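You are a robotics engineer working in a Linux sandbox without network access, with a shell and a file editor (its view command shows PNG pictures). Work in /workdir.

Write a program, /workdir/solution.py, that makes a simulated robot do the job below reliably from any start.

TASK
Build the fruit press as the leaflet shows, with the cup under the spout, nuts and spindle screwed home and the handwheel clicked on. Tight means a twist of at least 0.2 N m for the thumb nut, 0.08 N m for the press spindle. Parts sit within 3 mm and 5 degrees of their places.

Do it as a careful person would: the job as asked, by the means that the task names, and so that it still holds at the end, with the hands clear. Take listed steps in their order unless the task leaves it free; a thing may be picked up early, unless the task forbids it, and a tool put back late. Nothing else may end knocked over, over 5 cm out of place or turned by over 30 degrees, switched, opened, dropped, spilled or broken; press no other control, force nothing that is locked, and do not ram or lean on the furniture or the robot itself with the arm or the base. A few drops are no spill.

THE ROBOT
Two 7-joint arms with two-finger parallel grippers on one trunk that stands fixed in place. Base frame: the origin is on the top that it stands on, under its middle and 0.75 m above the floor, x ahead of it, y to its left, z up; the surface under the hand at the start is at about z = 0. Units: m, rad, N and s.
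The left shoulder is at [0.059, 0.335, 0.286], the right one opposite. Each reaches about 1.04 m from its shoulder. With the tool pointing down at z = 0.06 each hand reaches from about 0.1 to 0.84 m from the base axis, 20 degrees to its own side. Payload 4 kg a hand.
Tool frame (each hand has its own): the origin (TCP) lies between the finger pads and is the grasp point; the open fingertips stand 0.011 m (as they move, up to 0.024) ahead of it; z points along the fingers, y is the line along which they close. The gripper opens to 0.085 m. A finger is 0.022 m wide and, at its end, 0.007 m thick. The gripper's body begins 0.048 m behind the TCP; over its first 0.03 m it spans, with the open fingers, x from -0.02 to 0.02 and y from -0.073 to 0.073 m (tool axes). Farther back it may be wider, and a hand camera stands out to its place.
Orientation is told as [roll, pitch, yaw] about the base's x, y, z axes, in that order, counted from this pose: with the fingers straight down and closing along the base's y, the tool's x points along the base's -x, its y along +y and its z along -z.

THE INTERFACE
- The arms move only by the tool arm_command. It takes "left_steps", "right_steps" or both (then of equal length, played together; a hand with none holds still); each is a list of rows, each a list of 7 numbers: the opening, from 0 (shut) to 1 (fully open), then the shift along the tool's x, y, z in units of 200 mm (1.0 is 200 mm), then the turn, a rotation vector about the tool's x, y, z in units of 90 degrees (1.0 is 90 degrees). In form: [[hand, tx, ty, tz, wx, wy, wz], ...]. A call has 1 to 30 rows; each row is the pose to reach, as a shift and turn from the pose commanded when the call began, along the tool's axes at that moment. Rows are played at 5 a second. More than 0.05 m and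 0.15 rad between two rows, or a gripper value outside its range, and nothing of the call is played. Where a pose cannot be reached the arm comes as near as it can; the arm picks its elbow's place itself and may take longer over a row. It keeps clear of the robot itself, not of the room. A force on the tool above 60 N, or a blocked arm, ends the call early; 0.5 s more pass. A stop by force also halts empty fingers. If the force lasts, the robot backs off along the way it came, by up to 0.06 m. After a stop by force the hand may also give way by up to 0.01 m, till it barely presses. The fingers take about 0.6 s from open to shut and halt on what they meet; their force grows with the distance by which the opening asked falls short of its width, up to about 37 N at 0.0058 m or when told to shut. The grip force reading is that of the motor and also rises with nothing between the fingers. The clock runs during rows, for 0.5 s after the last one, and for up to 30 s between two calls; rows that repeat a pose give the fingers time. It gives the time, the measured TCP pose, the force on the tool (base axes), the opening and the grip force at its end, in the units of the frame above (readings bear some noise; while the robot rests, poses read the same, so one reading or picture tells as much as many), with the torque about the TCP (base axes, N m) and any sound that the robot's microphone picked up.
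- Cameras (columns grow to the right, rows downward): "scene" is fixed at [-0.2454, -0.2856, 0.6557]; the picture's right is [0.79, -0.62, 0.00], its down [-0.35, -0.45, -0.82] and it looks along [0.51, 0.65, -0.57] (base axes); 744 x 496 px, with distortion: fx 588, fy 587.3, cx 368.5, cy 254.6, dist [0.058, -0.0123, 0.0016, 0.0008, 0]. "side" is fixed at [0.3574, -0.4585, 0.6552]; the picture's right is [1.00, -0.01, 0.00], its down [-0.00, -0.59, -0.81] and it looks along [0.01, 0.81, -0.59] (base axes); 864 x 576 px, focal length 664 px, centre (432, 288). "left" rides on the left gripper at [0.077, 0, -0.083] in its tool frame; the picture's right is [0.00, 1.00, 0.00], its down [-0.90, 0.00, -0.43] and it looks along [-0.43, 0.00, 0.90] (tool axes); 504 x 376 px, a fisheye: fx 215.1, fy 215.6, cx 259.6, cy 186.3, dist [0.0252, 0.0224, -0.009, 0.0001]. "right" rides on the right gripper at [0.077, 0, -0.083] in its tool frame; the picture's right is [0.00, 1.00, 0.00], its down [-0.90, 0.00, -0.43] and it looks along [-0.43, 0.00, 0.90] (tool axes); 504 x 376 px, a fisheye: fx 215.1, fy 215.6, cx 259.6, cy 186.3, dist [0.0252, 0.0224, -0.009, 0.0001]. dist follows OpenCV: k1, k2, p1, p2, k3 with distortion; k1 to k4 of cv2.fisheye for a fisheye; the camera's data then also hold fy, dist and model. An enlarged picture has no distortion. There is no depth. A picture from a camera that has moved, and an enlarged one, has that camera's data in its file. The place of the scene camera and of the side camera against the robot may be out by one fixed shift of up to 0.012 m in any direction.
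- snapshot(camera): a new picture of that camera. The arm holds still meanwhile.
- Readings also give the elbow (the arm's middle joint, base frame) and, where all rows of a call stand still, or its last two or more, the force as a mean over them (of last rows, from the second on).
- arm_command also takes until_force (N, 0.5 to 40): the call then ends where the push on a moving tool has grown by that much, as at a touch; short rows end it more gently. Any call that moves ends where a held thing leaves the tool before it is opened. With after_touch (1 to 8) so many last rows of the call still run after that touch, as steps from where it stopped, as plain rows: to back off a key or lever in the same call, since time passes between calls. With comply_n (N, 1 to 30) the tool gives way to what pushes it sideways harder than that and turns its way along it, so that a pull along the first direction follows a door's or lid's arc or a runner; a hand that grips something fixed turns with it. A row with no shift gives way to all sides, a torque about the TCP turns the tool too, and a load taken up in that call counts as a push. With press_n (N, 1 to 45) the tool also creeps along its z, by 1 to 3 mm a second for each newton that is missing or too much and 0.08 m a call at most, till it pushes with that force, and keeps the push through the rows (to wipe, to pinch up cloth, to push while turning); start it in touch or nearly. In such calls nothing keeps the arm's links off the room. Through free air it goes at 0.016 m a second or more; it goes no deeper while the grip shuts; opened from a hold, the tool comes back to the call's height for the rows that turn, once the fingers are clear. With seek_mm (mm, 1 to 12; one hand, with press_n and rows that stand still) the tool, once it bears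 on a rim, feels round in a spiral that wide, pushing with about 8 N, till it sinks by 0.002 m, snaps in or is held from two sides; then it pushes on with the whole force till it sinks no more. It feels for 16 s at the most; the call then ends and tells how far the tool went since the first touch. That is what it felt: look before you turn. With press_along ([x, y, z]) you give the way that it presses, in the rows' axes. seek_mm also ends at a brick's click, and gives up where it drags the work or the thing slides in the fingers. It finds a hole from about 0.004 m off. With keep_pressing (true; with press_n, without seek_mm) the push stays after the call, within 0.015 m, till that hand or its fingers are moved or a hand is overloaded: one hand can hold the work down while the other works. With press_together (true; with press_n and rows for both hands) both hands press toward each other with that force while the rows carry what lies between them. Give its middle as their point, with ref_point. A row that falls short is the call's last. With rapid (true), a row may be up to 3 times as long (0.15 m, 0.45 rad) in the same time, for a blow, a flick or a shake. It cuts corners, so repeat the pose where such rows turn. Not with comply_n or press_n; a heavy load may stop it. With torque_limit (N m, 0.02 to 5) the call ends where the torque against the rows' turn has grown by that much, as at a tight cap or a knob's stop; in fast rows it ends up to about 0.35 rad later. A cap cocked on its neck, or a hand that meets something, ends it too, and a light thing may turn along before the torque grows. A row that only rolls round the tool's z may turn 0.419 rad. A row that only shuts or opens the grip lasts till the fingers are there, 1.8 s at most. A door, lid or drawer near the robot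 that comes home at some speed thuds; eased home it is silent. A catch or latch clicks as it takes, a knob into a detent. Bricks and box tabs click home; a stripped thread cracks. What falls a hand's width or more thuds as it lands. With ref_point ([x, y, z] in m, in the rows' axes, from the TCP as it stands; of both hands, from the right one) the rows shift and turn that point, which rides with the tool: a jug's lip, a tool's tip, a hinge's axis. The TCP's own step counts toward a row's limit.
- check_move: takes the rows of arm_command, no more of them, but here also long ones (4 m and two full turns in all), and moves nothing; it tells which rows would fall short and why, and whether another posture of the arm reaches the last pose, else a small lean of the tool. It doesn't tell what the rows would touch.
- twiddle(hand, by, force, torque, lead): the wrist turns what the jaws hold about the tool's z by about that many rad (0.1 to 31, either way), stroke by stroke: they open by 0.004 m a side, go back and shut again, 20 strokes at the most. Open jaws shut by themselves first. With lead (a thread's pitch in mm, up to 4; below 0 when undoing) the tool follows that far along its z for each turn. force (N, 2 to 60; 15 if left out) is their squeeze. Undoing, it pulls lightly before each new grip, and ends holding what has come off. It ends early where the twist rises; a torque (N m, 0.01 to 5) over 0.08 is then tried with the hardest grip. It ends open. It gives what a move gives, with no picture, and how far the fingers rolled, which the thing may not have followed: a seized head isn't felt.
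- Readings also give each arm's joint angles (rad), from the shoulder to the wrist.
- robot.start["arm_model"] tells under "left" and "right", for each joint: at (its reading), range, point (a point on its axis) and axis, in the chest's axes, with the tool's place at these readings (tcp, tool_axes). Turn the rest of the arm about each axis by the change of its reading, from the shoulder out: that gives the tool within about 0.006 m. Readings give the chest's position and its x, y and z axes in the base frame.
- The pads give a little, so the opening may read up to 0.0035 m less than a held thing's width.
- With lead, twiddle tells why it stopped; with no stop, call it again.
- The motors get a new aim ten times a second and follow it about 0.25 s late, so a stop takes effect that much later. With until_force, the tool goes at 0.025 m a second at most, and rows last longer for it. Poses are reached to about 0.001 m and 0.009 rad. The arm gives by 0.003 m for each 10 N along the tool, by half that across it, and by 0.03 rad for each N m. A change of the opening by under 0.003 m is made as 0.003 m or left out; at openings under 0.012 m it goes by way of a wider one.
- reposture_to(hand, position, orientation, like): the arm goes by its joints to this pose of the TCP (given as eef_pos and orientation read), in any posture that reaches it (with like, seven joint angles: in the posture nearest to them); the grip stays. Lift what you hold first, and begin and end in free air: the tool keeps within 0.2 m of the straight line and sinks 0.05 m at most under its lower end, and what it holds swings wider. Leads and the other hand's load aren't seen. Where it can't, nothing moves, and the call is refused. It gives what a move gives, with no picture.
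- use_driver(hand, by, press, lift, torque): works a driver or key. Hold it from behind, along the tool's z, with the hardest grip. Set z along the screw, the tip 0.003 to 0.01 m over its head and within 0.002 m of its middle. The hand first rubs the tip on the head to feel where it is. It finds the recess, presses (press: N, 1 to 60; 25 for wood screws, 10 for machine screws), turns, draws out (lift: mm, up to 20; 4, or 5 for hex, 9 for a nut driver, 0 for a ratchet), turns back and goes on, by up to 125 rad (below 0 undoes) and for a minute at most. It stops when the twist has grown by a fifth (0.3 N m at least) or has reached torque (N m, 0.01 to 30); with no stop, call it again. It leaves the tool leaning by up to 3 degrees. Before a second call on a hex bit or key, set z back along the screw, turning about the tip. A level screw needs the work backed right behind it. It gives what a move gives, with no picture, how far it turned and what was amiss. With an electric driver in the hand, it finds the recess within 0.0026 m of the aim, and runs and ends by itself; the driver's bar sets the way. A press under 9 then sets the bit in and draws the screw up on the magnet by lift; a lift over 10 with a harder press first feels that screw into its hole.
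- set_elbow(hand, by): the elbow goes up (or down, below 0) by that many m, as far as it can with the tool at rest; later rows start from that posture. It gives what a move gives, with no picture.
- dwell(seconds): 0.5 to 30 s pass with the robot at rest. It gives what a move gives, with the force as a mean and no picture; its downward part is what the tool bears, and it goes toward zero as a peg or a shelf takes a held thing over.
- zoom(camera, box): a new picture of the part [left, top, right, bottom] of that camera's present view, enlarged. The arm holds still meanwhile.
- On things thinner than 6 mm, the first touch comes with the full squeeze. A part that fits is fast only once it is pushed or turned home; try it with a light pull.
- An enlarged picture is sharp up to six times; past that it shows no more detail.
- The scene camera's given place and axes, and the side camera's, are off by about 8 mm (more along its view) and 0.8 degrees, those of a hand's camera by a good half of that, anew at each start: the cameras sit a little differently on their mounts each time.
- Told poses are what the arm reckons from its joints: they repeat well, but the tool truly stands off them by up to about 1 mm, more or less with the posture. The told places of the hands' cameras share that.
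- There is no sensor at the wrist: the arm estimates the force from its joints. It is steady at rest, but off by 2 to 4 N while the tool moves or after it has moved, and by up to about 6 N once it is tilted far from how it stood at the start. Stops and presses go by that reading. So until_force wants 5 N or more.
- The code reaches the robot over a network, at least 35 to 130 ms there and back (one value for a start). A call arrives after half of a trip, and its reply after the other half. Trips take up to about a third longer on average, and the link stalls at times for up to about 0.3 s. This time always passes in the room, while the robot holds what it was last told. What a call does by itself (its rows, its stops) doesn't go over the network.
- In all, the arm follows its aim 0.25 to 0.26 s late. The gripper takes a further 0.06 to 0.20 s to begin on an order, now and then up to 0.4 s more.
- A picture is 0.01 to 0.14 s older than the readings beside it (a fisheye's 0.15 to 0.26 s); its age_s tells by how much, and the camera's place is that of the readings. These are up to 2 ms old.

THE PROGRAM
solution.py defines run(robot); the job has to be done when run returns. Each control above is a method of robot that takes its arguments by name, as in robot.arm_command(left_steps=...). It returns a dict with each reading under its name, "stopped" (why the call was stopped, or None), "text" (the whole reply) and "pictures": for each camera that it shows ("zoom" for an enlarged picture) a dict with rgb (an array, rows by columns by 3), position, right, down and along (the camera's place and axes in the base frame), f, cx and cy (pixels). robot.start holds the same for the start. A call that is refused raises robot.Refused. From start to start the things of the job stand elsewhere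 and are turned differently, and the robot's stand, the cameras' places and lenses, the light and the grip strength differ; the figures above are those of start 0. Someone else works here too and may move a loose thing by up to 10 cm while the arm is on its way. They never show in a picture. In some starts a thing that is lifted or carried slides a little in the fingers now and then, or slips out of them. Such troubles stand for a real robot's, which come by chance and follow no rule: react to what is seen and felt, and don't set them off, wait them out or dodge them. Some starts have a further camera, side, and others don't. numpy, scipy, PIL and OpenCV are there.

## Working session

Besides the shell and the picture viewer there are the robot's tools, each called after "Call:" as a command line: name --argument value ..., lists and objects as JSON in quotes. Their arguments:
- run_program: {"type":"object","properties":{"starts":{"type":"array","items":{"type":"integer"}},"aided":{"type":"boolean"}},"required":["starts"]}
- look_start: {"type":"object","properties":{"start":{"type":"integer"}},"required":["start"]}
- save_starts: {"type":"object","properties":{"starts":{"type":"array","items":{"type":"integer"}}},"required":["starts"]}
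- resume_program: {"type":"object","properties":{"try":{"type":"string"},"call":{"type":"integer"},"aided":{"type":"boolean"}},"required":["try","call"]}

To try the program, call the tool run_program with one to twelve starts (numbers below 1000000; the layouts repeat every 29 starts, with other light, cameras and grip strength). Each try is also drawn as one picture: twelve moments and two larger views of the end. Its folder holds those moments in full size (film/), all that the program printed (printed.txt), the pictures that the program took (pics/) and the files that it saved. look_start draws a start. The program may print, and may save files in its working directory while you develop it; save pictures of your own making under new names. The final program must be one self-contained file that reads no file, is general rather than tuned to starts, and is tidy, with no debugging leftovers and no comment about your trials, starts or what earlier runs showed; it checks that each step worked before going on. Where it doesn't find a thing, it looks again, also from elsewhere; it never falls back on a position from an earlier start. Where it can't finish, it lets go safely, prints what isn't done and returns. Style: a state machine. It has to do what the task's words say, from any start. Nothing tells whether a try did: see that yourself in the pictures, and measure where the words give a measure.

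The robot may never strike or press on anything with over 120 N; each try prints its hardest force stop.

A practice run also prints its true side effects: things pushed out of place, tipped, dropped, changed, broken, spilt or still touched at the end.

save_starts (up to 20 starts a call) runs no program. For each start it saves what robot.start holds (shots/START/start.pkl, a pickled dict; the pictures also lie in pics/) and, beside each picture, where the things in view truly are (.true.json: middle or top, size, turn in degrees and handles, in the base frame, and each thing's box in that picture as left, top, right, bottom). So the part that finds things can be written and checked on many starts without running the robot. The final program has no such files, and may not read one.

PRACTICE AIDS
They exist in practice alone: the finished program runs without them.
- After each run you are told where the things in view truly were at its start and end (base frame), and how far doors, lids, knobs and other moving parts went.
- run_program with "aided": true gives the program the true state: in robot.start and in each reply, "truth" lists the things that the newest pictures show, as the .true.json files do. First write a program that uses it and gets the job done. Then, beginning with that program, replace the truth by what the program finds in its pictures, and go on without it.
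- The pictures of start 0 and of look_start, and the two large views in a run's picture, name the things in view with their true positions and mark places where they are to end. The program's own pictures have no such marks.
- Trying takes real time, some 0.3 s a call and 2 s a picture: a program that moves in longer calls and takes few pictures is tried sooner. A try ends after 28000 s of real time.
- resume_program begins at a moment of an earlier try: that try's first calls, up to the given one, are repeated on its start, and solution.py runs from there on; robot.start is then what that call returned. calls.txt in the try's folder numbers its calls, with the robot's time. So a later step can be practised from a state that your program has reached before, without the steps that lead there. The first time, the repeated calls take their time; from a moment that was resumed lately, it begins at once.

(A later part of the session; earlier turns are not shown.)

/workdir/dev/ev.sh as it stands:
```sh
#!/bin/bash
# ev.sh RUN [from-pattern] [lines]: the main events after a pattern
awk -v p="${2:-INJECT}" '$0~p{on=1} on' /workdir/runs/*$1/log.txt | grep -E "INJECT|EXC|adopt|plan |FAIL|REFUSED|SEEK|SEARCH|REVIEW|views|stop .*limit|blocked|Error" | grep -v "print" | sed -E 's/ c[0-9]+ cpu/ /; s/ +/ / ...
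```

Call:
run_program --starts '[79,80,76,71,24,49,82,84,91,93,97,103]' --aided true

```text
start 79: the program ran to its end; ended at 1818 s after 938 calls; force stops 0; side effects: gc pack1 tipped; gc pack1 was pushed out of place; fp plunger was dropped, not set down; fp nut1 was dropped, not set down; picture: runs/048_start79/film.png
truly, at the start (base frame, m): press stand middle [0.345, 0.398, 0.101], turned -91.0 degrees; juice cup middle [0.33, 0.716, 0.02], turned 82.0 degrees; juice pan middle [0.418, 0.601, 0.012], turned -94.0 degrees; oak stave middle [0.265, 0.224, 0.047], turned -80.0 degrees; oak stave middle [0.278, 0.153, 0.047], turned -80.0 degrees; oak stave middle [0.305, 0.231, 0.047], turned -80.0 degrees; oak stave middle [0.317, 0.16, 0.047], turned -80.0 degrees; oak stave middle [0.344, 0.238, 0.047], turned -80.0 degrees; oak stave middle [0.357, 0.167, 0.047], turned -80.0 degrees; basket hoop middle [0.123, 0.634, 0.008], turned -14.0 degrees; press plunger middle [0.144, 0.181, 0.039], turned 139.0 degrees; press yoke middle [0.18, 0.397, 0.01], turned 73.0 degrees; thumb nut middle [0.275, 0.644, 0.008], turned -155.0 degrees; thumb nut middle [0.255, 0.08, 0.008], turned -37.0 degrees; press spindle middle [0.491, 0.044, 0.014], turned -49.0 degrees; handwheel middle [0.535, 0.146, 0.009], turned -95.0 degrees
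truly, at the end (base frame, m): press stand middle [0.345, 0.398, 0.101], turned -91.0 degrees; juice cup middle [0.279, 0.399, 0.033], turned 21.0 degrees; juice pan middle [0.362, 0.398, 0.072], turned -90.0 degrees; oak stave middle [0.41, 0.378, 0.099], turned 60.0 degrees; oak stave middle [0.341, 0.417, 0.099], turned 60.0 degrees; oak stave middle [0.375, 0.438, 0.099], turned 0.0 degrees; oak stave middle [0.341, 0.378, 0.099], turned -60.0 degrees; oak stave middle [0.375, 0.358, 0.099], turned 0.0 degrees; oak stave middle [0.409, 0.418, 0.099], turned -60.0 degrees; basket hoop middle [0.376, 0.398, 0.129], turned -30.0 degrees; press plunger middle [0.377, 0.397, 0.115], turned 60.0 degrees; press yoke middle [0.376, 0.398, 0.176], turned -91.0 degrees; thumb nut middle [0.374, 0.314, 0.19], turned 126.0 degrees; thumb nut middle [0.314, 0.053, 0.008], turned 168.0 degrees; press spindle middle [0.491, 0.044, 0.014], turned -49.0 degrees; handwheel middle [0.535, 0.146, 0.009], turned -95.0 degrees
Not done: thumb nut 2, spindle, handwheel

start 80: the program ran to its end; ended at 1037 s after 543 calls; force stops 0; side effects: none; picture: runs/048_start80/film.png
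truly, at the start (base frame, m): press stand middle [0.375, 0.024, 0.101], turned -92.0 degrees; juice cup middle [0.257, 0.352, 0.02], turned -58.0 degrees; juice pan middle [0.433, 0.264, 0.012], turned -83.0 degrees; oak stave middle [0.181, -0.174, 0.047], turned -86.0 degrees; oak stave middle [0.186, -0.246, 0.047], turned -86.0 degrees; oak stave middle [0.22, -0.171, 0.047], turned -86.0 degrees; oak stave middle [0.226, -0.243, 0.047], turned -86.0 degrees; oak stave middle [0.26, -0.168, 0.047], turned -86.0 degrees; oak stave middle [0.265, -0.24, 0.047], turned -86.0 degrees; basket hoop middle [0.273, 0.21, 0.008], turned -87.0 degrees; press plunger middle [0.368, -0.166, 0.039], turned -62.0 degrees; press yoke middle [0.227, 0.026, 0.01], turned -86.0 degrees; thumb nut middle [0.085, 0.016, 0.008], turned 27.0 degrees; thumb nut middle [0.494, -0.169, 0.008], turned -45.0 degrees; press spindle middle [0.338, -0.291, 0.014], turned 127.0 degrees; handwheel middle [0.567, -0.281, 0.009], turned -134.0 degrees
truly, at the end (base frame, m): press stand middle [0.375, 0.024, 0.101], turned -92.0 degrees; juice cup middle [0.309, 0.026, 0.033], turned -128.0 degrees; juice pan middle [0.392, 0.022, 0.072], turned -92.0 degrees; oak stave middle [0.441, 0.042, 0.099], turned -62.0 degrees; oak stave middle [0.369, 0.047, 0.1], turned -122.0 degrees; oak stave middle [0.406, 0.069, 0.102], turned 178.0 degrees; oak stave middle [0.372, 0.006, 0.1], turned -61.0 degrees; oak stave middle [0.405, -0.012, 0.1], turned 178.0 degrees; oak stave middle [0.438, 0.004, 0.1], turned -122.0 degrees; basket hoop middle [0.406, 0.035, 0.132], turned -92.0 degrees; press plunger middle [0.411, 0.019, 0.11], turned 37.0 degrees; press yoke middle [0.227, 0.026, 0.01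], turned -86.0 degrees; thumb nut middle [0.085, 0.016, 0.008], turned 27.0 degrees; thumb nut middle [0.494, -0.169, 0.008], turned -45.0 degrees; press spindle middle [0.338, -0.291, 0.014], turned 127.0 degrees; handwheel middle [0.567, -0.281, 0.009], turned -134.0 degrees
ABORT
Not done: plunger, yoke, thumb nut 1, thumb nut 2, spindle, handwheel

start 76: the program ran to its end; ended at 2509 s after 1243 calls; force stops 0; side effects: fp yoke was dropped, not set down; fp nut0 was dropped, not set down; fp spindle was dropped, not set down; picture: runs/048_start76/film.png
truly, at the start (base frame, m): press stand middle [0.352, 0.479, 0.101], turned -97.0 degrees; juice cup middle [0.449, 0.793, 0.02], turned -151.0 degrees; juice pan middle [0.37, 0.686, 0.012], turned -91.0 degrees; oak stave middle [0.21, 0.27, 0.047], turned -111.0 degrees; oak stave middle [0.184, 0.202, 0.047], turned -111.0 degrees; oak stave middle [0.247, 0.255, 0.047], turned -111.0 degrees; oak stave middle [0.221, 0.188, 0.047], turned -111.0 degrees; oak stave middle [0.284, 0.241, 0.047], turned -111.0 degrees; oak stave middle [0.259, 0.174, 0.047], turned -111.0 degrees; basket hoop middle [0.206, 0.67, 0.008], turned -88.0 degrees; press plunger middle [0.393, 0.294, 0.039], turned -117.0 degrees; press yoke middle [0.085, 0.499, 0.01], turned -30.0 degrees; thumb nut middle [0.193, 0.385, 0.008], turned -104.0 degrees; thumb nut middle [0.045, 0.614, 0.008], turned -80.0 degrees; press spindle middle [0.458, 0.116, 0.014], turned -96.0 degrees; handwheel middle [0.549, 0.206, 0.009], turned 80.0 degrees
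truly, at the end (base frame, m): press stand middle [0.352, 0.479, 0.101], turned -97.0 degrees; juice cup middle [0.288, 0.486, 0.033], turned 172.0 degrees; juice pan middle [0.369, 0.477, 0.072], turned -96.0 degrees; oak stave middle [0.413, 0.452, 0.099], turned 54.0 degrees; oak stave middle [0.349, 0.498, 0.099], turned -127.0 degrees; oak stave middle [0.386, 0.515, 0.099], turned 174.0 degrees; oak stave middle [0.345, 0.459, 0.099], turned -65.0 degrees; oak stave middle [0.378, 0.436, 0.099], turned -6.0 degrees; oak stave middle [0.418, 0.491, 0.099], turned 114.0 degrees; basket hoop middle [0.382, 0.475, 0.129], turned 144.0 degrees; press plunger middle [0.382, 0.476, 0.115], turned -62.0 degrees; press yoke middle [0.382, 0.475, 0.176], turned 82.0 degrees; thumb nut middle [0.372, 0.393, 0.19], turned -148.0 degrees; thumb nut middle [0.392, 0.558, 0.19], turned -156.0 degrees; press spindle middle [0.382, 0.475, 0.187], turned -11.0 degrees; handwheel middle [0.382, 0.475, 0.211], turned 170.0 degrees
The fruit press is built.

start 71: the program ran to its end; ended at 2335 s after 1097 calls; force stops 0; side effects: none; picture: runs/048_start71/film.png
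truly, at the start (base frame, m): press stand middle [0.327, 0.057, 0.101], turned -91.0 degrees; juice cup middle [0.122, 0.236, 0.02], turned 154.0 degrees; juice pan middle [0.292, 0.254, 0.012], turned 0.0 degrees; oak stave middle [0.242, -0.094, 0.047], turned -91.0 degrees; oak stave middle [0.241, -0.166, 0.047], turned -91.0 degrees; oak stave middle [0.282, -0.094, 0.047], turned -91.0 degrees; oak stave middle [0.281, -0.166, 0.047], turned -91.0 degrees; oak stave middle [0.322, -0.095, 0.047], turned -91.0 degrees; oak stave middle [0.321, -0.167, 0.047], turned -91.0 degrees; basket hoop middle [0.233, 0.443, 0.008], turned 82.0 degrees; press plunger middle [0.391, -0.113, 0.039], turned -178.0 degrees; press yoke middle [0.13, 0.003, 0.01], turned 59.0 degrees; thumb nut middle [0.183, 0.131, 0.008], turned -154.0 degrees; thumb nut middle [0.086, 0.163, 0.008], turned -60.0 degrees; press spindle middle [0.176, -0.195, 0.014], turned 175.0 degrees; handwheel middle [0.531, -0.258, 0.009], turned 175.0 degrees
truly, at the end (base frame, m): press stand middle [0.327, 0.057, 0.101], turned -92.0 degrees; juice cup middle [0.261, 0.059, 0.033], turned 160.0 degrees; juice pan middle [0.345, 0.056, 0.072], turned -92.0 degrees; oak stave middle [0.391, 0.035, 0.099], turned -122.0 degrees; oak stave middle [0.324, 0.077, 0.099], turned -122.0 degrees; oak stave middle [0.358, 0.096, 0.099], turned -2.0 degrees; oak stave middle [0.323, 0.037, 0.099], turned -61.0 degrees; oak stave middle [0.356, 0.015, 0.099], turned 177.0 degrees; oak stave middle [0.392, 0.075, 0.099], turned -62.0 degrees; basket hoop middle [0.357, 0.055, 0.129], turned -32.0 degrees; press plunger middle [0.357, 0.055, 0.115], turned -175.0 degrees; press yoke middle [0.357, 0.057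, 0.176], turned 88.0 degrees; thumb nut middle [0.355, -0.026, 0.19], turned 162.0 degrees; thumb nut middle [0.359, 0.14, 0.19], turned -109.0 degrees; press spindle middle [0.357, 0.057, 0.187], turned -45.0 degrees; handwheel middle [0.357, 0.057, 0.211], turned 58.0 degrees
The fruit press is built.

start 24: the program ran to its end; ended at 2150 s after 1014 calls; force stops 0; side effects: none; picture: runs/048_start24/film.png
truly, at the start (base frame, m): press stand middle [0.388, 0.009, 0.101], turned -91.0 degrees; juice cup middle [0.399, 0.326, 0.02], turned -105.0 degrees; juice pan middle [0.414, 0.2, 0.012], turned -99.0 degrees; oak stave middle [0.276, -0.214, 0.047], turned -82.0 degrees; oak stave middle [0.285, -0.285, 0.047], turned -82.0 degrees; oak stave middle [0.316, -0.208, 0.047], turned -82.0 degrees; oak stave middle [0.325, -0.28, 0.047], turned -82.0 degrees; oak stave middle [0.355, -0.203, 0.047], turned -82.0 degrees; oak stave middle [0.365, -0.275, 0.047], turned -82.0 degrees; basket hoop middle [0.196, 0.291, 0.008], turned 88.0 degrees; press plunger middle [0.506, -0.368, 0.039], turned 94.0 degrees; press yoke middle [0.242, 0.107, 0.01], turned -93.0 degrees; thumb nut middle [0.154, 0.168, 0.008], turned -124.0 degrees; thumb nut middle [0.179, -0.221, 0.008], turned 153.0 degrees; press spindle middle [0.464, -0.183, 0.014], turned -52.0 degrees; handwheel middle [0.589, -0.246, 0.009], turned 8.0 degrees
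truly, at the end (base frame, m): press stand middle [0.388, 0.009, 0.101], turned -91.0 degrees; juice cup middle [0.322, 0.01, 0.033], turned -99.0 degrees; juice pan middle [0.405, 0.01, 0.072], turned -91.0 degrees; oak stave middle [0.452, -0.01, 0.099], turned -120.0 degrees; oak stave middle [0.384, 0.03, 0.099], turned 60.0 degrees; oak stave middle [0.419, 0.05, 0.099], turned 0.0 degrees; oak stave middle [0.384, -0.01, 0.099], turned -61.0 degrees; oak stave middle [0.418, -0.03, 0.099], turned 0.0 degrees; oak stave middle [0.452, 0.029, 0.099], turned -61.0 degrees; basket hoop middle [0.418, 0.009, 0.129], turned 90.0 degrees; press plunger middle [0.419, 0.008, 0.115], turned -152.0 degrees; press yoke middle [0.418, 0.009, 0.176], turned -91.0 degrees; thumb nut middle [0.419, 0.092, 0.19], turned -175.0 degrees; thumb nut middle [0.417, -0.074, 0.19], turned 164.0 degrees; press spindle middle [0.418, 0.009, 0.187], turned 129.0 degrees; handwheel middle [0.418, 0.009, 0.211], turned 69.0 degrees
The fruit press is built.

start 49: the program ran to its end; ended at 1877 s after 913 calls; force stops 0; side effects: none; picture: runs/048_start49/film.png
truly, at the start (base frame, m): press stand middle [0.39, 0.006, 0.101], turned -88.0 degrees; juice cup middle [0.346, 0.376, 0.02], turned 52.0 degrees; juice pan middle [0.411, 0.217, 0.012], turned -6.0 degrees; oak stave middle [0.268, -0.159, 0.047], turned -91.0 degrees; oak stave middle [0.266, -0.231, 0.047], turned -91.0 degrees; oak stave middle [0.308, -0.16, 0.047], turned -91.0 degrees; oak stave middle [0.306, -0.232, 0.047], turned -91.0 degrees; oak stave middle [0.348, -0.161, 0.047], turned -91.0 degrees; oak stave middle [0.346, -0.233, 0.047], turned -91.0 degrees; basket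 hoop middle [0.222, 0.309, 0.008], turned 89.0 degrees; press plunger middle [0.456, -0.162, 0.039], turned 81.0 degrees; press yoke middle [0.209, -0.007, 0.01], turned 80.0 degrees; thumb nut middle [0.106, 0.013, 0.008], turned -39.0 degrees; thumb nut middle [0.301, -0.315, 0.008], turned 58.0 degrees; press spindle middle [0.188, -0.144, 0.014], turned 13.0 degrees; handwheel middle [0.548, -0.278, 0.009], turned -27.0 degrees
truly, at the end (base frame, m): press stand middle [0.39, 0.006, 0.101], turned -88.0 degrees; juice cup middle [0.324, 0.004, 0.033], turned 34.0 degrees; juice pan middle [0.407, 0.007, 0.072], turned -89.0 degrees; oak stave middle [0.454, -0.012, 0.099], turned -119.0 degrees; oak stave middle [0.385, 0.025, 0.099], turned -119.0 degrees; oak stave middle [0.418, 0.047, 0.099], turned 1.0 degrees; oak stave middle [0.386, -0.014, 0.099], turned -59.0 degrees; oak stave middle [0.421, -0.033, 0.099], turned 1.0 degrees; oak stave middle [0.453, 0.028, 0.099], turned -59.0 degrees; basket hoop middle [0.42, 0.007, 0.129], turned 91.0 degrees; press plunger middle [0.421, 0.007, 0.115], turned 88.0 degrees; press yoke middle [0.419, 0.007, 0.176], turned 92.0 degrees; thumb nut middle [0.418, 0.089, 0.19], turned 76.0 degrees; thumb nut middle [0.422, -0.077, 0.19], turned -152.0 degrees; press spindle middle [0.419, 0.007, 0.187], turned -70.0 degrees; handwheel middle [0.419, 0.007, 0.211], turned 20.0 degrees
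The fruit press is built.

start 82: the program ran to its end; ended at 1946 s after 967 calls; force stops 0; side effects: none; picture: runs/048_start82/film.png
truly, at the start (base frame, m): press stand middle [0.388, 0.009, 0.101], turned -91.0 degrees; juice cup middle [0.399, 0.326, 0.02], turned -105.0 degrees; juice pan middle [0.414, 0.2, 0.012], turned -99.0 degrees; oak stave middle [0.276, -0.214, 0.047], turned -82.0 degrees; oak stave middle [0.285, -0.285, 0.047], turned -82.0 degrees; oak stave middle [0.316, -0.208, 0.047], turned -82.0 degrees; oak stave middle [0.325, -0.28, 0.047], turned -82.0 degrees; oak stave middle [0.355, -0.203, 0.047], turned -82.0 degrees; oak stave middle [0.365, -0.275, 0.047], turned -82.0 degrees; basket hoop middle [0.196, 0.291, 0.008], turned 88.0 degrees; press plunger middle [0.506, -0.368, 0.039], turned 94.0 degrees; press yoke middle [0.242, 0.107, 0.01], turned -93.0 degrees; thumb nut middle [0.154, 0.168, 0.008], turned -124.0 degrees; thumb nut middle [0.179, -0.221, 0.008], turned 153.0 degrees; press spindle middle [0.464, -0.183, 0.014], turned -52.0 degrees; handwheel middle [0.589, -0.246, 0.009], turned 8.0 degrees
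truly, at the end (base frame, m): press stand middle [0.388, 0.009, 0.101], turned -91.0 degrees; juice cup middle [0.322, 0.009, 0.033], turned -98.0 degrees; juice pan middle [0.406, 0.009, 0.072], turned -90.0 degrees; oak stave middle [0.453, -0.01, 0.099], turned -120.0 degrees; oak stave middle [0.384, 0.028, 0.099], turned 60.0 degrees; oak stave middle [0.419, 0.049, 0.099], turned 0.0 degrees; oak stave middle [0.385, -0.011, 0.099], turned -60.0 degrees; oak stave middle [0.419, -0.03, 0.099], turned 0.0 degrees; oak stave middle [0.453, 0.029, 0.099], turned -60.0 degrees; basket hoop middle [0.419, 0.008, 0.129], turned -30.0 degrees; press plunger middle [0.42, 0.008, 0.115], turned 113.0 degrees; press yoke middle [0.419, 0.009, 0.176], turned -90.0 degrees; thumb nut middle [0.419, 0.092, 0.19], turned -178.0 degrees; thumb nut middle [0.418, -0.074, 0.19], turned 161.0 degrees; press spindle middle [0.419, 0.009, 0.187], turned 80.0 degrees; handwheel middle [0.419, 0.009, 0.211], turned -95.0 degrees
The fruit press is built.

start 84: the program ran to its end; ended at 1915 s after 989 calls; force stops 0; side effects: none; picture: runs/048_start84/film.png
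truly, at the start (base frame, m): press stand middle [0.345, -0.023, 0.101], turned -85.0 degrees; juice cup middle [0.235, 0.309, 0.02], turned 171.0 degrees; juice pan middle [0.376, 0.209, 0.012], turned 140.0 degrees; oak stave middle [0.205, -0.194, 0.047], turned -91.0 degrees; oak stave middle [0.204, -0.266, 0.047], turned -91.0 degrees; oak stave middle [0.245, -0.195, 0.047], turned -91.0 degrees; oak stave middle [0.244, -0.267, 0.047], turned -91.0 degrees; oak stave middle [0.285, -0.196, 0.047], turned -91.0 degrees; oak stave middle [0.284, -0.268, 0.047], turned -91.0 degrees; basket hoop middle [0.191, 0.155, 0.008], turned -90.0 degrees; press plunger middle [0.378, -0.23, 0.039], turned -107.0 degrees; press yoke middle [0.178, -0.035, 0.01], turned -84.0 degrees; thumb nut middle [0.152, 0.284, 0.008], turned 82.0 degrees; thumb nut middle [0.097, -0.033, 0.008], turned -88.0 degrees; press spindle middle [0.455, -0.413, 0.014], turned 153.0 degrees; handwheel middle [0.096, -0.172, 0.009], turned -21.0 degrees
truly, at the end (base frame, m): press stand middle [0.345, -0.023, 0.101], turned -85.0 degrees; juice cup middle [0.279, -0.029, 0.033], turned 118.0 degrees; juice pan middle [0.362, -0.022, 0.072], turned -85.0 degrees; oak stave middle [0.41, -0.038, 0.099], turned -115.0 degrees; oak stave middle [0.339, -0.004, 0.099], turned -115.0 degrees; oak stave middle [0.37, 0.018, 0.099], turned -175.0 degrees; oak stave middle [0.342, -0.044, 0.099], turned -55.0 degrees; oak stave middle [0.379, -0.062, 0.099], turned -175.0 degrees; oak stave middle [0.407, 0.001, 0.099], turned -55.0 degrees; basket hoop middle [0.375, -0.021, 0.129], turned -85.0 degrees; press plunger middle [0.375, -0.021, 0.115], turned -101.0 degrees; press yoke middle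 [0.375, -0.02, 0.176], turned -85.0 degrees; thumb nut middle [0.367, 0.062, 0.19], turned 98.0 degrees; thumb nut middle [0.383, -0.103, 0.19], turned 15.0 degrees; press spindle middle [0.375, -0.02, 0.187], turned -83.0 degrees; handwheel middle [0.375, -0.02, 0.211], turned -91.0 degrees
The fruit press is built.

start 91: the program ran to its end; ended at 2350 s after 1083 calls; force stops 0; side effects: none; picture: runs/048_start91/film.png
truly, at the start (base frame, m): press stand middle [0.391, 0.013, 0.101], turned -83.0 degrees; juice cup middle [0.327, 0.268, 0.02], turned 90.0 degrees; juice pan middle [0.483, 0.351, 0.012], turned -37.0 degrees; oak stave middle [0.286, -0.213, 0.047], turned -93.0 degrees; oak stave middle [0.282, -0.285, 0.047], turned -93.0 degrees; oak stave middle [0.326, -0.215, 0.047], turned -93.0 degrees; oak stave middle [0.322, -0.287, 0.047], turned -93.0 degrees; oak stave middle [0.366, -0.217, 0.047], turned -93.0 degrees; oak stave middle [0.362, -0.289, 0.047], turned -93.0 degrees; basket hoop middle [0.196, 0.203, 0.008], turned -15.0 degrees; press plunger middle [0.112, 0.027, 0.039], turned 61.0 degrees; press yoke middle [0.232, 0.013, 0.01], turned -92.0 degrees; thumb nut middle [0.143, -0.062, 0.008], turned 151.0 degrees; thumb nut middle [0.168, -0.293, 0.008], turned 32.0 degrees; press spindle middle [0.459, -0.194, 0.014], turned -84.0 degrees; handwheel middle [0.558, -0.271, 0.009], turned -46.0 degrees
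truly, at the end (base frame, m): press stand middle [0.391, 0.013, 0.101], turned -83.0 degrees; juice cup middle [0.327, 0.006, 0.033], turned 45.0 degrees; juice pan middle [0.408, 0.014, 0.072], turned -82.0 degrees; oak stave middle [0.457, 0.001, 0.099], turned -112.0 degrees; oak stave middle [0.384, 0.031, 0.099], turned -112.0 degrees; oak stave middle [0.415, 0.056, 0.099], turned 7.0 degrees; oak stave middle [0.39, -0.008, 0.099], turned -53.0 degrees; oak stave middle [0.426, -0.023, 0.099], turned 8.0 degrees; oak stave middle [0.452, 0.041, 0.099], turned -52.0 degrees; basket hoop middle [0.42, 0.017, 0.129], turned -142.0 degrees; press plunger middle [0.421, 0.016, 0.115], turned 110.0 degrees; press yoke middle [0.42, 0.017, 0.172], turned 97.0 degrees; thumb nut middle [0.431, -0.066, 0.19], turned 150.0 degrees; thumb nut middle [0.411, 0.099, 0.19], turned -30.0 degrees; press spindle middle [0.445, 0.214, 0.014], turned -90.0 degrees; handwheel middle [0.558, -0.271, 0.009], turned -46.0 degrees
Not done: yoke, spindle, handwheel

start 93: the program ran to its end; ended at 1320 s after 666 calls; force stops 0; side effects: none; picture: runs/048_start93/film.png
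truly, at the start (base frame, m): press stand middle [0.371, 0.028, 0.101], turned -88.0 degrees; juice cup middle [0.139, 0.194, 0.02], turned -89.0 degrees; juice pan middle [0.433, 0.235, 0.012], turned -91.0 degrees; oak stave middle [0.273, -0.167, 0.047], turned -90.0 degrees; oak stave middle [0.274, -0.239, 0.047], turned -90.0 degrees; oak stave middle [0.313, -0.167, 0.047], turned -90.0 degrees; oak stave middle [0.314, -0.239, 0.047], turned -90.0 degrees; oak stave middle [0.353, -0.167, 0.047], turned -90.0 degrees; oak stave middle [0.354, -0.239, 0.047], turned -90.0 degrees; basket hoop middle [0.259, 0.272, 0.008], turned -88.0 degrees; press plunger middle [0.434, -0.161, 0.039], turned 172.0 degrees; press yoke middle [0.213, 0.009, 0.01], turned -92.0 degrees; thumb nut middle [0.222, 0.162, 0.008], turned 26.0 degrees; thumb nut middle [0.152, -0.102, 0.008], turned 78.0 degrees; press spindle middle [0.124, -0.185, 0.014], turned 162.0 degrees; handwheel middle [0.579, -0.228, 0.009], turned -54.0 degrees
truly, at the end (base frame, m): press stand middle [0.371, 0.028, 0.101], turned -88.0 degrees; juice cup middle [0.305, 0.027, 0.033], turned -154.0 degrees; juice pan middle [0.388, 0.03, 0.072], turned -88.0 degrees; oak stave middle [0.433, 0.013, 0.099], turned -118.0 degrees; oak stave middle [0.363, 0.049, 0.099], turned -118.0 degrees; oak stave middle [0.398, 0.07, 0.099], turned 2.0 degrees; oak stave middle [0.364, 0.008, 0.099], turned -58.0 degrees; oak stave middle [0.402, -0.008, 0.099], turned 2.0 degrees; oak stave middle [0.43, 0.05, 0.099], turned -58.0 degrees; basket hoop middle [0.392, 0.029, 0.129], turned -89.0 degrees; press plunger middle [0.399, 0.031, 0.115], turned 151.0 degrees; press yoke middle [0.364, 0.028,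 0.146], turned -88.0 degrees; thumb nut middle [0.222, 0.162, 0.008], turned 26.0 degrees; thumb nut middle [0.152, -0.102, 0.008], turned 78.0 degrees; press spindle middle [0.124, -0.185, 0.014], turned 162.0 degrees; handwheel middle [0.579, -0.228, 0.009], turned -54.0 degrees
ABORT
Not done: yoke, thumb nut 1, thumb nut 2, spindle, handwheel

start 97: the program ran to its end; ended at 1743 s after 856 calls; force stops 0; side effects: none; picture: runs/048_start97/film.png
truly, at the start (base frame, m): press stand middle [0.39, 0.005, 0.101], turned -90.0 degrees; juice cup middle [0.25, 0.365, 0.02], turned 80.0 degrees; juice pan middle [0.552, 0.282, 0.012], turned -92.0 degrees; oak stave middle [0.222, -0.203, 0.047], turned -70.0 degrees; oak stave middle [0.247, -0.271, 0.047], turned -70.0 degrees; oak stave middle [0.26, -0.19, 0.047], turned -70.0 degrees; oak stave middle [0.284, -0.258, 0.047], turned -70.0 degrees; oak stave middle [0.297, -0.176, 0.047], turned -70.0 degrees; oak stave middle [0.322, -0.244, 0.047], turned -70.0 degrees; basket hoop middle [0.287, 0.186, 0.008], turned 180.0 degrees; press plunger middle [0.429, -0.166, 0.039], turned -81.0 degrees; press yoke middle [0.157, -0.011, 0.01], turned -98.0 degrees; thumb nut middle [0.42, 0.432, 0.008], turned 114.0 degrees; thumb nut middle [0.426, 0.166, 0.008], turned -10.0 degrees; press spindle middle [0.231, -0.075, 0.014], turned 129.0 degrees; handwheel middle [0.633, -0.327, 0.009], turned 128.0 degrees
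truly, at the end (base frame, m): press stand middle [0.391, 0.005, 0.101], turned -90.0 degrees; juice cup middle [0.325, 0.006, 0.033], turned 27.0 degrees; juice pan middle [0.407, 0.005, 0.072], turned -91.0 degrees; oak stave middle [0.455, 0.024, 0.099], turned -60.0 degrees; oak stave middle [0.386, 0.025, 0.099], turned -121.0 degrees; oak stave middle [0.421, 0.044, 0.099], turned 179.0 degrees; oak stave middle [0.385, -0.014, 0.099], turned -60.0 degrees; oak stave middle [0.419, -0.035, 0.099], turned -1.0 degrees; oak stave middle [0.454, -0.015, 0.099], turned -121.0 degrees; basket hoop middle [0.42, 0.005, 0.129], turned 150.0 degrees; press plunger middle [0.42, 0.007, 0.115], turned -57.0 degrees; press yoke middle [0.42, 0.006, 0.176], turned -90.0 degrees; thumb nut middle [0.421, 0.088, 0.19], turned 107.0 degrees; thumb nut middle [0.42, -0.078, 0.19], turned -46.0 degrees; press spindle middle [0.42, 0.006, 0.187], turned -82.0 degrees; handwheel middle [0.42, 0.006, 0.211], turned -150.0 degrees
The fruit press is built.

start 103: the program ran to its end; ended at 1868 s after 928 calls; force stops 0; side effects: none; picture: runs/048_start103/film.png
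truly, at the start (base frame, m): press stand middle [0.396, 0.024, 0.101], turned -89.0 degrees; juice cup middle [0.111, 0.145, 0.02], turned 97.0 degrees; juice pan middle [0.378, 0.23, 0.012], turned -90.0 degrees; oak stave middle [0.254, -0.142, 0.047], turned -95.0 degrees; oak stave middle [0.248, -0.214, 0.047], turned -95.0 degrees; oak stave middle [0.294, -0.145, 0.047], turned -95.0 degrees; oak stave middle [0.288, -0.217, 0.047], turned -95.0 degrees; oak stave middle [0.334, -0.149, 0.047], turned -95.0 degrees; oak stave middle [0.327, -0.221, 0.047], turned -95.0 degrees; basket hoop middle [0.217, 0.304, 0.008], turned 29.0 degrees; press plunger middle [0.48, -0.401, 0.039], turned 94.0 degrees; press yoke middle [0.235, 0.039, 0.01], turned -79.0 degrees; thumb nut middle [0.467, -0.119, 0.008], turned 14.0 degrees; thumb nut middle [0.174, -0.253, 0.008], turned 151.0 degrees; press spindle middle [0.406, -0.115, 0.014], turned -12.0 degrees; handwheel middle [0.501, -0.284, 0.009], turned 23.0 degrees
truly, at the end (base frame, m): press stand middle [0.396, 0.024, 0.101], turned -89.0 degrees; juice cup middle [0.33, 0.023, 0.033], turned 16.0 degrees; juice pan middle [0.413, 0.025, 0.072], turned -89.0 degrees; oak stave middle [0.46, 0.006, 0.099], turned -119.0 degrees; oak stave middle [0.391, 0.045, 0.099], turned -119.0 degrees; oak stave middle [0.424, 0.066, 0.099], turned 2.0 degrees; oak stave middle [0.391, 0.005, 0.099], turned -58.0 degrees; oak stave middle [0.426, -0.014, 0.099], turned 1.0 degrees; oak stave middle [0.459, 0.046, 0.099], turned -59.0 degrees; basket hoop middle [0.425, 0.026, 0.129], turned 31.0 degrees; press plunger middle [0.427, 0.026, 0.115], turned 162.0 degrees; press yoke middle [0.426, 0.024, 0.176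], turned -89.0 degrees; thumb nut middle [0.427, -0.059, 0.19], turned -35.0 degrees; thumb nut middle [0.425, 0.107, 0.19], turned 159.0 degrees; press spindle middle [0.426, 0.024, 0.187], turned -111.0 degrees; handwheel middle [0.426, 0.024, 0.211], turned 176.0 degrees
The fruit press is built.
```

```bash
cd /workdir; rm -rf runs/048*/pics; grep -c INJECT runs/048*/log.txt | tr '\n' ' '; grep -c "\] PUSH" runs/048*/log.txt | tr '\n' ' '; for s in 79 91 93 80; do echo; echo "== $s"; bash dev/ev.sh 048_start$s INJECT 200 150 | grep -v "views\|REVIEW" | head -34; done
```

```text
runs/048_start103/log.txt:4 runs/048_start24/log.txt:4 runs/048_start49/log.txt:1 runs/048_start71/log.txt:4 runs/048_start76/log.txt:4 runs/048_start79/log.txt:3 runs/048_start80/log.txt:1 runs/048_start82/log.txt:1 runs/048_start84/log.txt:3 runs/048_start91/log.txt:3 runs/048_start93/log.txt:3 runs/048_start97/log.txt:2 runs/048_start103/log.txt:0 runs/048_start24/log.txt:1 runs/048_start49/log.txt:0 runs/048_start71/log.txt:0 runs/048_start76/log.txt:0 runs/048_start79/log.txt:0 runs/048_start80/log.txt:0 runs/048_start82/log.txt:0 runs/048_start84/log.txt:0 runs/048_start91/log.txt:0 runs/048_start93/log.txt:0 runs/048_start97/log.txt:0 
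== 79
[669 139] INJECT plunger 0.68 [ 354 269 242 -0 0 -158]
[672 139] EXC Slipped injected
[693 144] adopt True plunger 0.88 [ 489 250 34 -180 69 -76] next ['0.34', '0.26']
[693 155] plan plunger plunger left cost 54 w 18 lean 3 3 RELAY [ 489 250 34 -180 -69 103] [203 568 36 180 -69 135 ]
[741 156] INJECT plunger 0.66 [ 332 521 296 -179 -69 124 ]
[744 156] EXC Slipped injected
[769 185] adopt True plunger 0.78 [ 241 641 34 -180 69 131] next ['0.30', '0.11']
[769 194] plan plunger plunger left cost 46 w 18 lean 3 3 RELAY [241 641 34 180 -69 -48] [137 714 36 180 -69 0 ]
[848 206] plan plunger plunger left cost 34 w 18 lean 63 48 [ 139 722 36 -180 69 175] [375 397 75 0 0 165]
[920 209] plan yoke yoke left cost 13 w 30 lean 24 24 [ 181 397 -0 0 0 -106] [375 397 166 0 0 -89]
[938 210] v158 measure yoke FAIL 0.13 -> [ 180 399 -0 0 0 -109]
[938 210] EXC Setback the yoke is not where it seemed to be
[962 213] v161 many yoke FAIL 0.11 (0.11 0.15 of 4) -> [ 177 397 -1 1 2 -105]
[962 217] adopt True yoke 0.86 [142 313 -2 0 0 73 ] next ['0.58', '0.36']
[962 221] plan yoke yoke left cost 26 w 30 lean 48 48 [142 313 -2 0 0 73 ] [375 397 166 0 0 -89]
[1046 224] SEEK
[1050 225] plan thumb_nut_1 nut left cost 1 w 27 lean 0 0 [255 79 0 0 0 -90 ] [ 376 313 190 0 0 -180 ]
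[1083 226] INJECT nut 0.30 [ 317 133 127 -0 0 -116]
[1086 226] EXC Slipped injected
[1112 234] adopt False nut 0.20 [ 367 337 79 -7 73 -179] next ['0.16', '0.16']
[1112 234] SEARCH thumb nut 1 left 
[1159 248] adopt False nut 0.47 [ 260 -434 13 -179 90 47] next ['0.45', '0.39']
[1159 248] SEARCH thumb nut 1 right 
[1199 261] adopt False nut 0.02 [316 422 91 0 74 -23] next ['0.02', '0.02']
[1248 270] adopt False nut 0.05 [305 387 72 -5 30 90] next ['-0.02', '-0.04']
[1248 270] SEARCH thumb nut 1 left 
[1293 283] adopt False nut 0.48 [ 317 -452 13 0 90 -39] next ['0.43', '0.40']
[1293 283] SEARCH thumb nut 1 right 
[1329 298] adopt False nut 0.07 [ 271 237 17 -0 60 -163 ] next ['0.00', '-0.10']
[1363 307] adopt False nut 0.21 [ 329 380 76 175 -67 -160] next ['0.19', '0.16']
[1363 308] plan thumb_nut_1 nut left cost 4 w 27 lean 0 0 [ 276 644 0 0 0 -120 ] [ 376 313 190 0 0 -180 ]
[1617 313] EXC Setback no hand can take the nut to its place
[1641 323] adopt False nut -0.13 [ 321 135 126 -0 -0 -116] next ['-0.15', '-0.20']
[1641 323] EXC Setback no hand can take the nut to its place

== 91
[863 125] INJECT yoke 0.94 [410 13 235 0 0 96]
[866 125] EXC Slipped injected
[894 131] v141 many hoop FAIL 0.47 (0.47 0.41 of 4) -> [ 426 13 120 -0 0 -173 ]
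[894 170] adopt True yoke 0.86 [ 386 7 154 -169 -0 96] next ['0.72', '0.71']
[894 195] plan yoke yoke right cost 44 w 30 lean 37 54 RELAY [ 386 7 154 -169 -0 96] [204 177 99 0 -90 0 ]
[961 197] v145 held yoke FAIL 0.32 (0.32 0.32 of 11) -> [203 177 124 -6 -89 6]
[970 197] v146 measure yoke FAIL 0.20 (0.20 0.19 of 3) -> [204 177 98 -13 -90 13]
[970 197] EXC Setback the yoke is not where it seemed to be
[1006 201] v149 many yoke FAIL 0.54 (0.54 0.54 of 10) -> [205 177 98 -78 -89 78]
[1006 220] adopt True yoke 0.58 [348 78 103 60 -61 60] next ['0.57', '0.55']
[1006 224] plan yoke yoke right cost 28 w 16 lean 14 30 RELAY [348 78 103 60 -61 60] [363 279 99 135 -90 0 ]
[1044 247] plan yoke yoke right cost 35 w 16 lean 14 30 RELAY [ 348 73 103 -60 61 -135] [333 277 99 45 90 0 ]
[1068 248] v151 measure yoke FAIL 0.50 (0.50 0.46 of 6) -> [ 351 75 103 -60 61 -133]
[1068 248] EXC Setback the yoke is not where it seemed to be
[1096 254] v154 many stave FAIL 0.50 (0.50 0.59 of 4) -> [452 40 64 -0 3 129]
[1096 257] v154 many yoke FAIL 0.27 (0.27 0.33 of 4) -> [ 352 74 102 -54 61 -131]
[1096 277] adopt True yoke 0.77 [205 177 98 150 90 -30] next ['0.63', '0.25']
[1096 279] plan stave_5 hoop right cost 8 w 12 lean 0 0 RELAY [413 11 120 0 0 -52] [413 236 0 0 0 -60 ]
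[1172 283] plan stave_5 plunger left cost 0 w 18 lean 0 0 RELAY [423 17 76 -0 0 127] [183 47 0 0 0 120 ]
[1210 285] INJECT plunger 0.55 [283 12 177 0 0 123]
[1213 285] EXC Slipped injected
[1246 288] adopt True plunger 0.93 [185 25 -1 0 0 0 ] next ['0.11', '-0.12']
[1246 288] plan stave_5 stave left cost 3 w 8 lean 3 0 [388 -7 64 -2 2 128] [390 -6 64 0 0 127]
[1311 295] plan hoop hoop right cost 10 w 12 lean 0 0 [414 236 -0 0 0 120] [421 17 121 0 0 127]
[1356 298] plan plunger plunger left cost 0 w 18 lean 0 0 [185 25 -1 0 0 105 ] [420 16 76 0 0 142]
[1406 301] plan yoke yoke right cost 12 w 30 lean 54 36 [ 189 177 99 -5 -89 -177] [422 17 166 0 0 -82]
[1471 304] plan thumb_nut_1 nut left cost 0 w 27 lean 0 0 [142 -62 0 0 0 105 ] [430 -64 190 0 0 126]
[1736 311] plan thumb_nut_2 nut left cost 2 w 27 lean 12 12 [ 168 -292 0 0 0 180 ] [410 100 190 0 0 141]
[1981 320] plan spindle spindle left cost 15 w 28 lean 6 6 RELAY [ 461 -219 14 -180 90 -83] [ 475 -141 14 135 90 0 ]
[2020 321] INJECT spindle 0.38 [ 484 -200 133 10 86 155]
[2023 321] EXC Slipped injected
[2048 352] adopt True spindle 0.77 [ 489 -202 4 -9 71 136] next ['0.60', '0.57']
[2048 353] plan spindle spindle right cost 10 w 28 lean 12 60 [ 489 -202 4 0 -72 -33] [420 17 172 0 0 -53]
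[2134 355] EXC Setback the yoke has left its place

== 93
[676 118] INJECT plunger 0.27 [ 434 -108 223 0 0 126]
[680 118] EXC Slipped injected
[705 121] adopt True plunger 0.95 [ 433 -106 -1 0 0 -2 ] next ['0.20', '-0.11']
[705 122] plan plunger plunger right cost 0 w 18 lean 0 0 [ 433 -106 -1 0 0 -107 ] [ 400 30 75 0 0 -117]
[773 125] plan yoke yoke right cost 0 w 30 lean 0 0 [214 8 0 0 0 -92 ] [400 29 166 0 0 -87]
[803 126] INJECT yoke 0.85 [372 32 231 -0 -0 -88]
[807 126] EXC Slipped injected
[831 171] adopt True yoke 0.95 [372 33 135 0 0 91] next ['0.90', '0.86']
[831 171] plan yoke yoke right cost 6 w 30 lean 0 0 [372 33 135 0 0 -88] [400 29 166 0 0 -87]
[891 172] INJECT yoke 0.67 [391 30 232 -0 0 -88]
[894 172] EXC Slipped injected
[922 176] v148 many hoop FAIL 0.42 (0.42 0.53 of 4) -> [ 398 28 120 0 1 -178]
[922 177] v148 many stave FAIL 0.23 (0.23 0.22 of 4) -> [403 -10 62 -2 -0 -4]
[922 178] v148 many stave FAIL 0.11 (0.11 0.15 of 4) -> [366 10 63 -0 2 -60]
[922 178] v148 many stave FAIL 0.23 (0.23 0.25 of 4) -> [435 12 63 0 -3 62]
[922 179] v148 many stave FAIL 0.08 (0.08 0.13 of 4) -> [ 364 48 64 0 -1 -118]
[922 180] v148 many stave FAIL 0.23 (0.23 0.31 of 4) -> [433 48 60 1 -0 121]
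[922 180] v148 many stave FAIL 0.18 (0.18 0.18 of 4) -> [ 400 69 62 1 -0 -174]
[922 216] adopt True yoke 0.90 [365 27 154 170 -0 -87] next ['0.77', '0.77']
[922 243] adopt True hoop 0.68 [451 36 189 49 -56 123] next ['0.61', '0.58']
[922 266] adopt False stave 0.13 [413 -11 56 4 -6 -0] next ['0.03', '0.03']
[922 288] adopt False stave 0.13 [413 -11 56 4 -6 -0] next ['0.03', '0.03']
[922 311] adopt False stave 0.14 [434 12 61 1 -1 62] next ['0.13', '0.12']
[922 335] adopt False stave 0.13 [413 -11 56 4 -6 -0] next ['0.03', '0.03']
[922 355] adopt False stave 0.18 [429 50 61 3 -1 120] next ['0.13', '0.12']
[922 376] adopt False stave 0.20 [399 72 62 -0 1 179] next ['0.13', '0.12']
[922 376] SEARCH yoke right 
[990 387] adopt False stave 0.20 [ 464 -860 0 0 0 24] next ['0.12', '0.11']
[990 392] adopt False stave 0.20 [ 464 -860 0 0 0 24] next ['0.12', '0.11']
[990 397] adopt False stave 0.20 [ 464 -860 0 0 0 24] next ['0.12', '0.11']
[990 402] adopt False stave 0.20 [ 464 -860 0 0 0 24] next ['0.12', '0.11']
[990 407] adopt False stave 0.20 [ 464 -860 0 0 0 24] next ['0.12', '0.11']
[990 413] adopt False stave 0.20 [ 464 -860 0 0 0 24] next ['0.12', '0.11']
[990 413] SEARCH yoke right 

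== 80
[671 119] INJECT plunger 0.68 [ 404 -42 242 0 0 -130 ]
[674 119] EXC Slipped injected
[697 122] v129 many hoop FAIL 0.43 (0.43 0.54 of 4) -> [ 406 21 117 7 6 -179]
[697 123] v129 many stave FAIL 0.27 (0.27 0.26 of 4) -> [405 -16 66 0 0 -1]
[697 123] v129 many stave FAIL 0.31 (0.31 0.41 of 4) -> [436 0 60 0 0 55 ]
[697 124] v129 many stave FAIL 0.31 (0.31 0.41 of 4) -> [370 4 64 1 0 -62]
[697 125] v129 many stave FAIL 0.12 (0.12 0.15 of 4) -> [441 41 63 -1 -1 117]
[697 126] v129 many stave FAIL 0.13 (0.13 0.23 of 4) -> [ 370 44 63 -0 2 -119]
[697 126] v129 many stave FAIL 0.08 (0.08 0.18 of 4) -> [407 64 64 -1 1 177]
[697 152] adopt False plunger 0.40 [ 404 -42 241 -0 -0 -129] next ['0.39', '0.36']
[697 178] adopt False hoop 0.46 [ 271 -183 48 89 0 96] next ['0.41', '0.38']
[697 200] adopt False stave 0.22 [404 -20 59 0 -1 173] next ['0.11', '0.10']
[697 222] adopt False stave 0.24 [436 0 59 0 0 55] next ['0.22', '0.22']
[697 243] adopt False stave 0.31 [369 4 64 0 0 -63] next ['0.22', '0.22']
[697 263] adopt False stave 0.22 [404 -20 59 0 -1 173] next ['0.11', '0.10']
[697 283] adopt False stave 0.22 [404 -20 59 0 -1 173] next ['0.11', '0.10']
[697 305] adopt False stave 0.22 [404 -20 59 0 -1 173] next ['0.11', '0.10']
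[697 305] SEARCH plunger right 
[761 319] adopt False plunger 0.34 [ 250 -236 36 -180 69 89] next ['0.32', '0.31']
[761 331] adopt False hoop 0.31 [ 213 -141 48 90 0 177] next ['0.27', '0.26']
[761 337] adopt False stave 0.55 [ 43 -274 18 -91 90 133] next ['0.54', '0.54']
[761 343] adopt False stave 0.55 [ 43 -274 18 -91 90 133] next ['0.54', '0.54']
[761 349] adopt False stave 0.55 [ 43 -274 18 -91 90 133] next ['0.54', '0.54']
[761 355] adopt False stave 0.55 [ 43 -274 18 -91 90 133] next ['0.54', '0.54']
[761 361] adopt False stave 0.55 [ 43 -274 18 -91 90 133] next ['0.54', '0.54']
[761 368] adopt False stave 0.55 [ 43 -274 18 -91 90 133] next ['0.54', '0.54']
[820 395] adopt True plunger 0.57 [ 195 -189 25 6 30 -114] next ['0.55', '0.47']
[820 416] adopt False hoop 0.55 [ -38 -110 97 95 -46 116] next ['0.43', '0.43']
[820 438] adopt False stave 0.39 [ -29 -107 0 0 0 121] next ['0.36', '0.35']
[820 461] adopt False stave 0.39 [ -29 -107 0 0 0 121] next ['0.36', '0.35']
[820 483] adopt False stave 0.39 [ -29 -107 0 0 0 121] next ['0.36', '0.35']
[820 508] adopt False stave 0.39 [ -29 -107 0 0 0 121] next ['0.36', '0.35']
[820 530] adopt False stave 0.39 [ -29 -107 0 0 0 121] next ['0.36', '0.35']
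[820 548] adopt False stave 0.39 [ -29 -107 0 0 0 121] next ['0.36', '0.35']
```

```bash
cd /workdir; ls; wc -l src/*.py; cat build.py; df -h . | tail -1
```

```text
__pycache__
build.py
core.py
dev
dev0.py
dev1.py
ex1.py
ex2.py
ex3.py
ex4.py
ex5.py
mont.py
pics
runs
shots
solution.py
src
src_run.py
start0
tmp
x0.py
x1.py
x2.py
x3.py
x4.py
x5.py
x6.py
x7.py
x8.py
   105 src/a_geometry.py
   263 src/b_shapes.py
   274 src/c_vision.py
   172 src/d_arms.py
   137 src/e_space.py
   185 src/f_parts.py
   314 src/g_search.py
   203 src/h_plan.py
   559 src/i_builder.py
  2212 total
import glob,sys
src=''.join(open(f).read() for f in sorted(glob.glob('/workdir/src/*.py')))
open('/workdir/core.py','w').write(src)
extra=''.join('\n'+open(f).read() for f in sys.argv[1:])
open('/workdir/solution.py','w').write(src.rstrip('\n')+'\n'+extra)
print(len(src.splitlines()),'lines')
/dev/vda        252G  8.6G   73G  11% /
```

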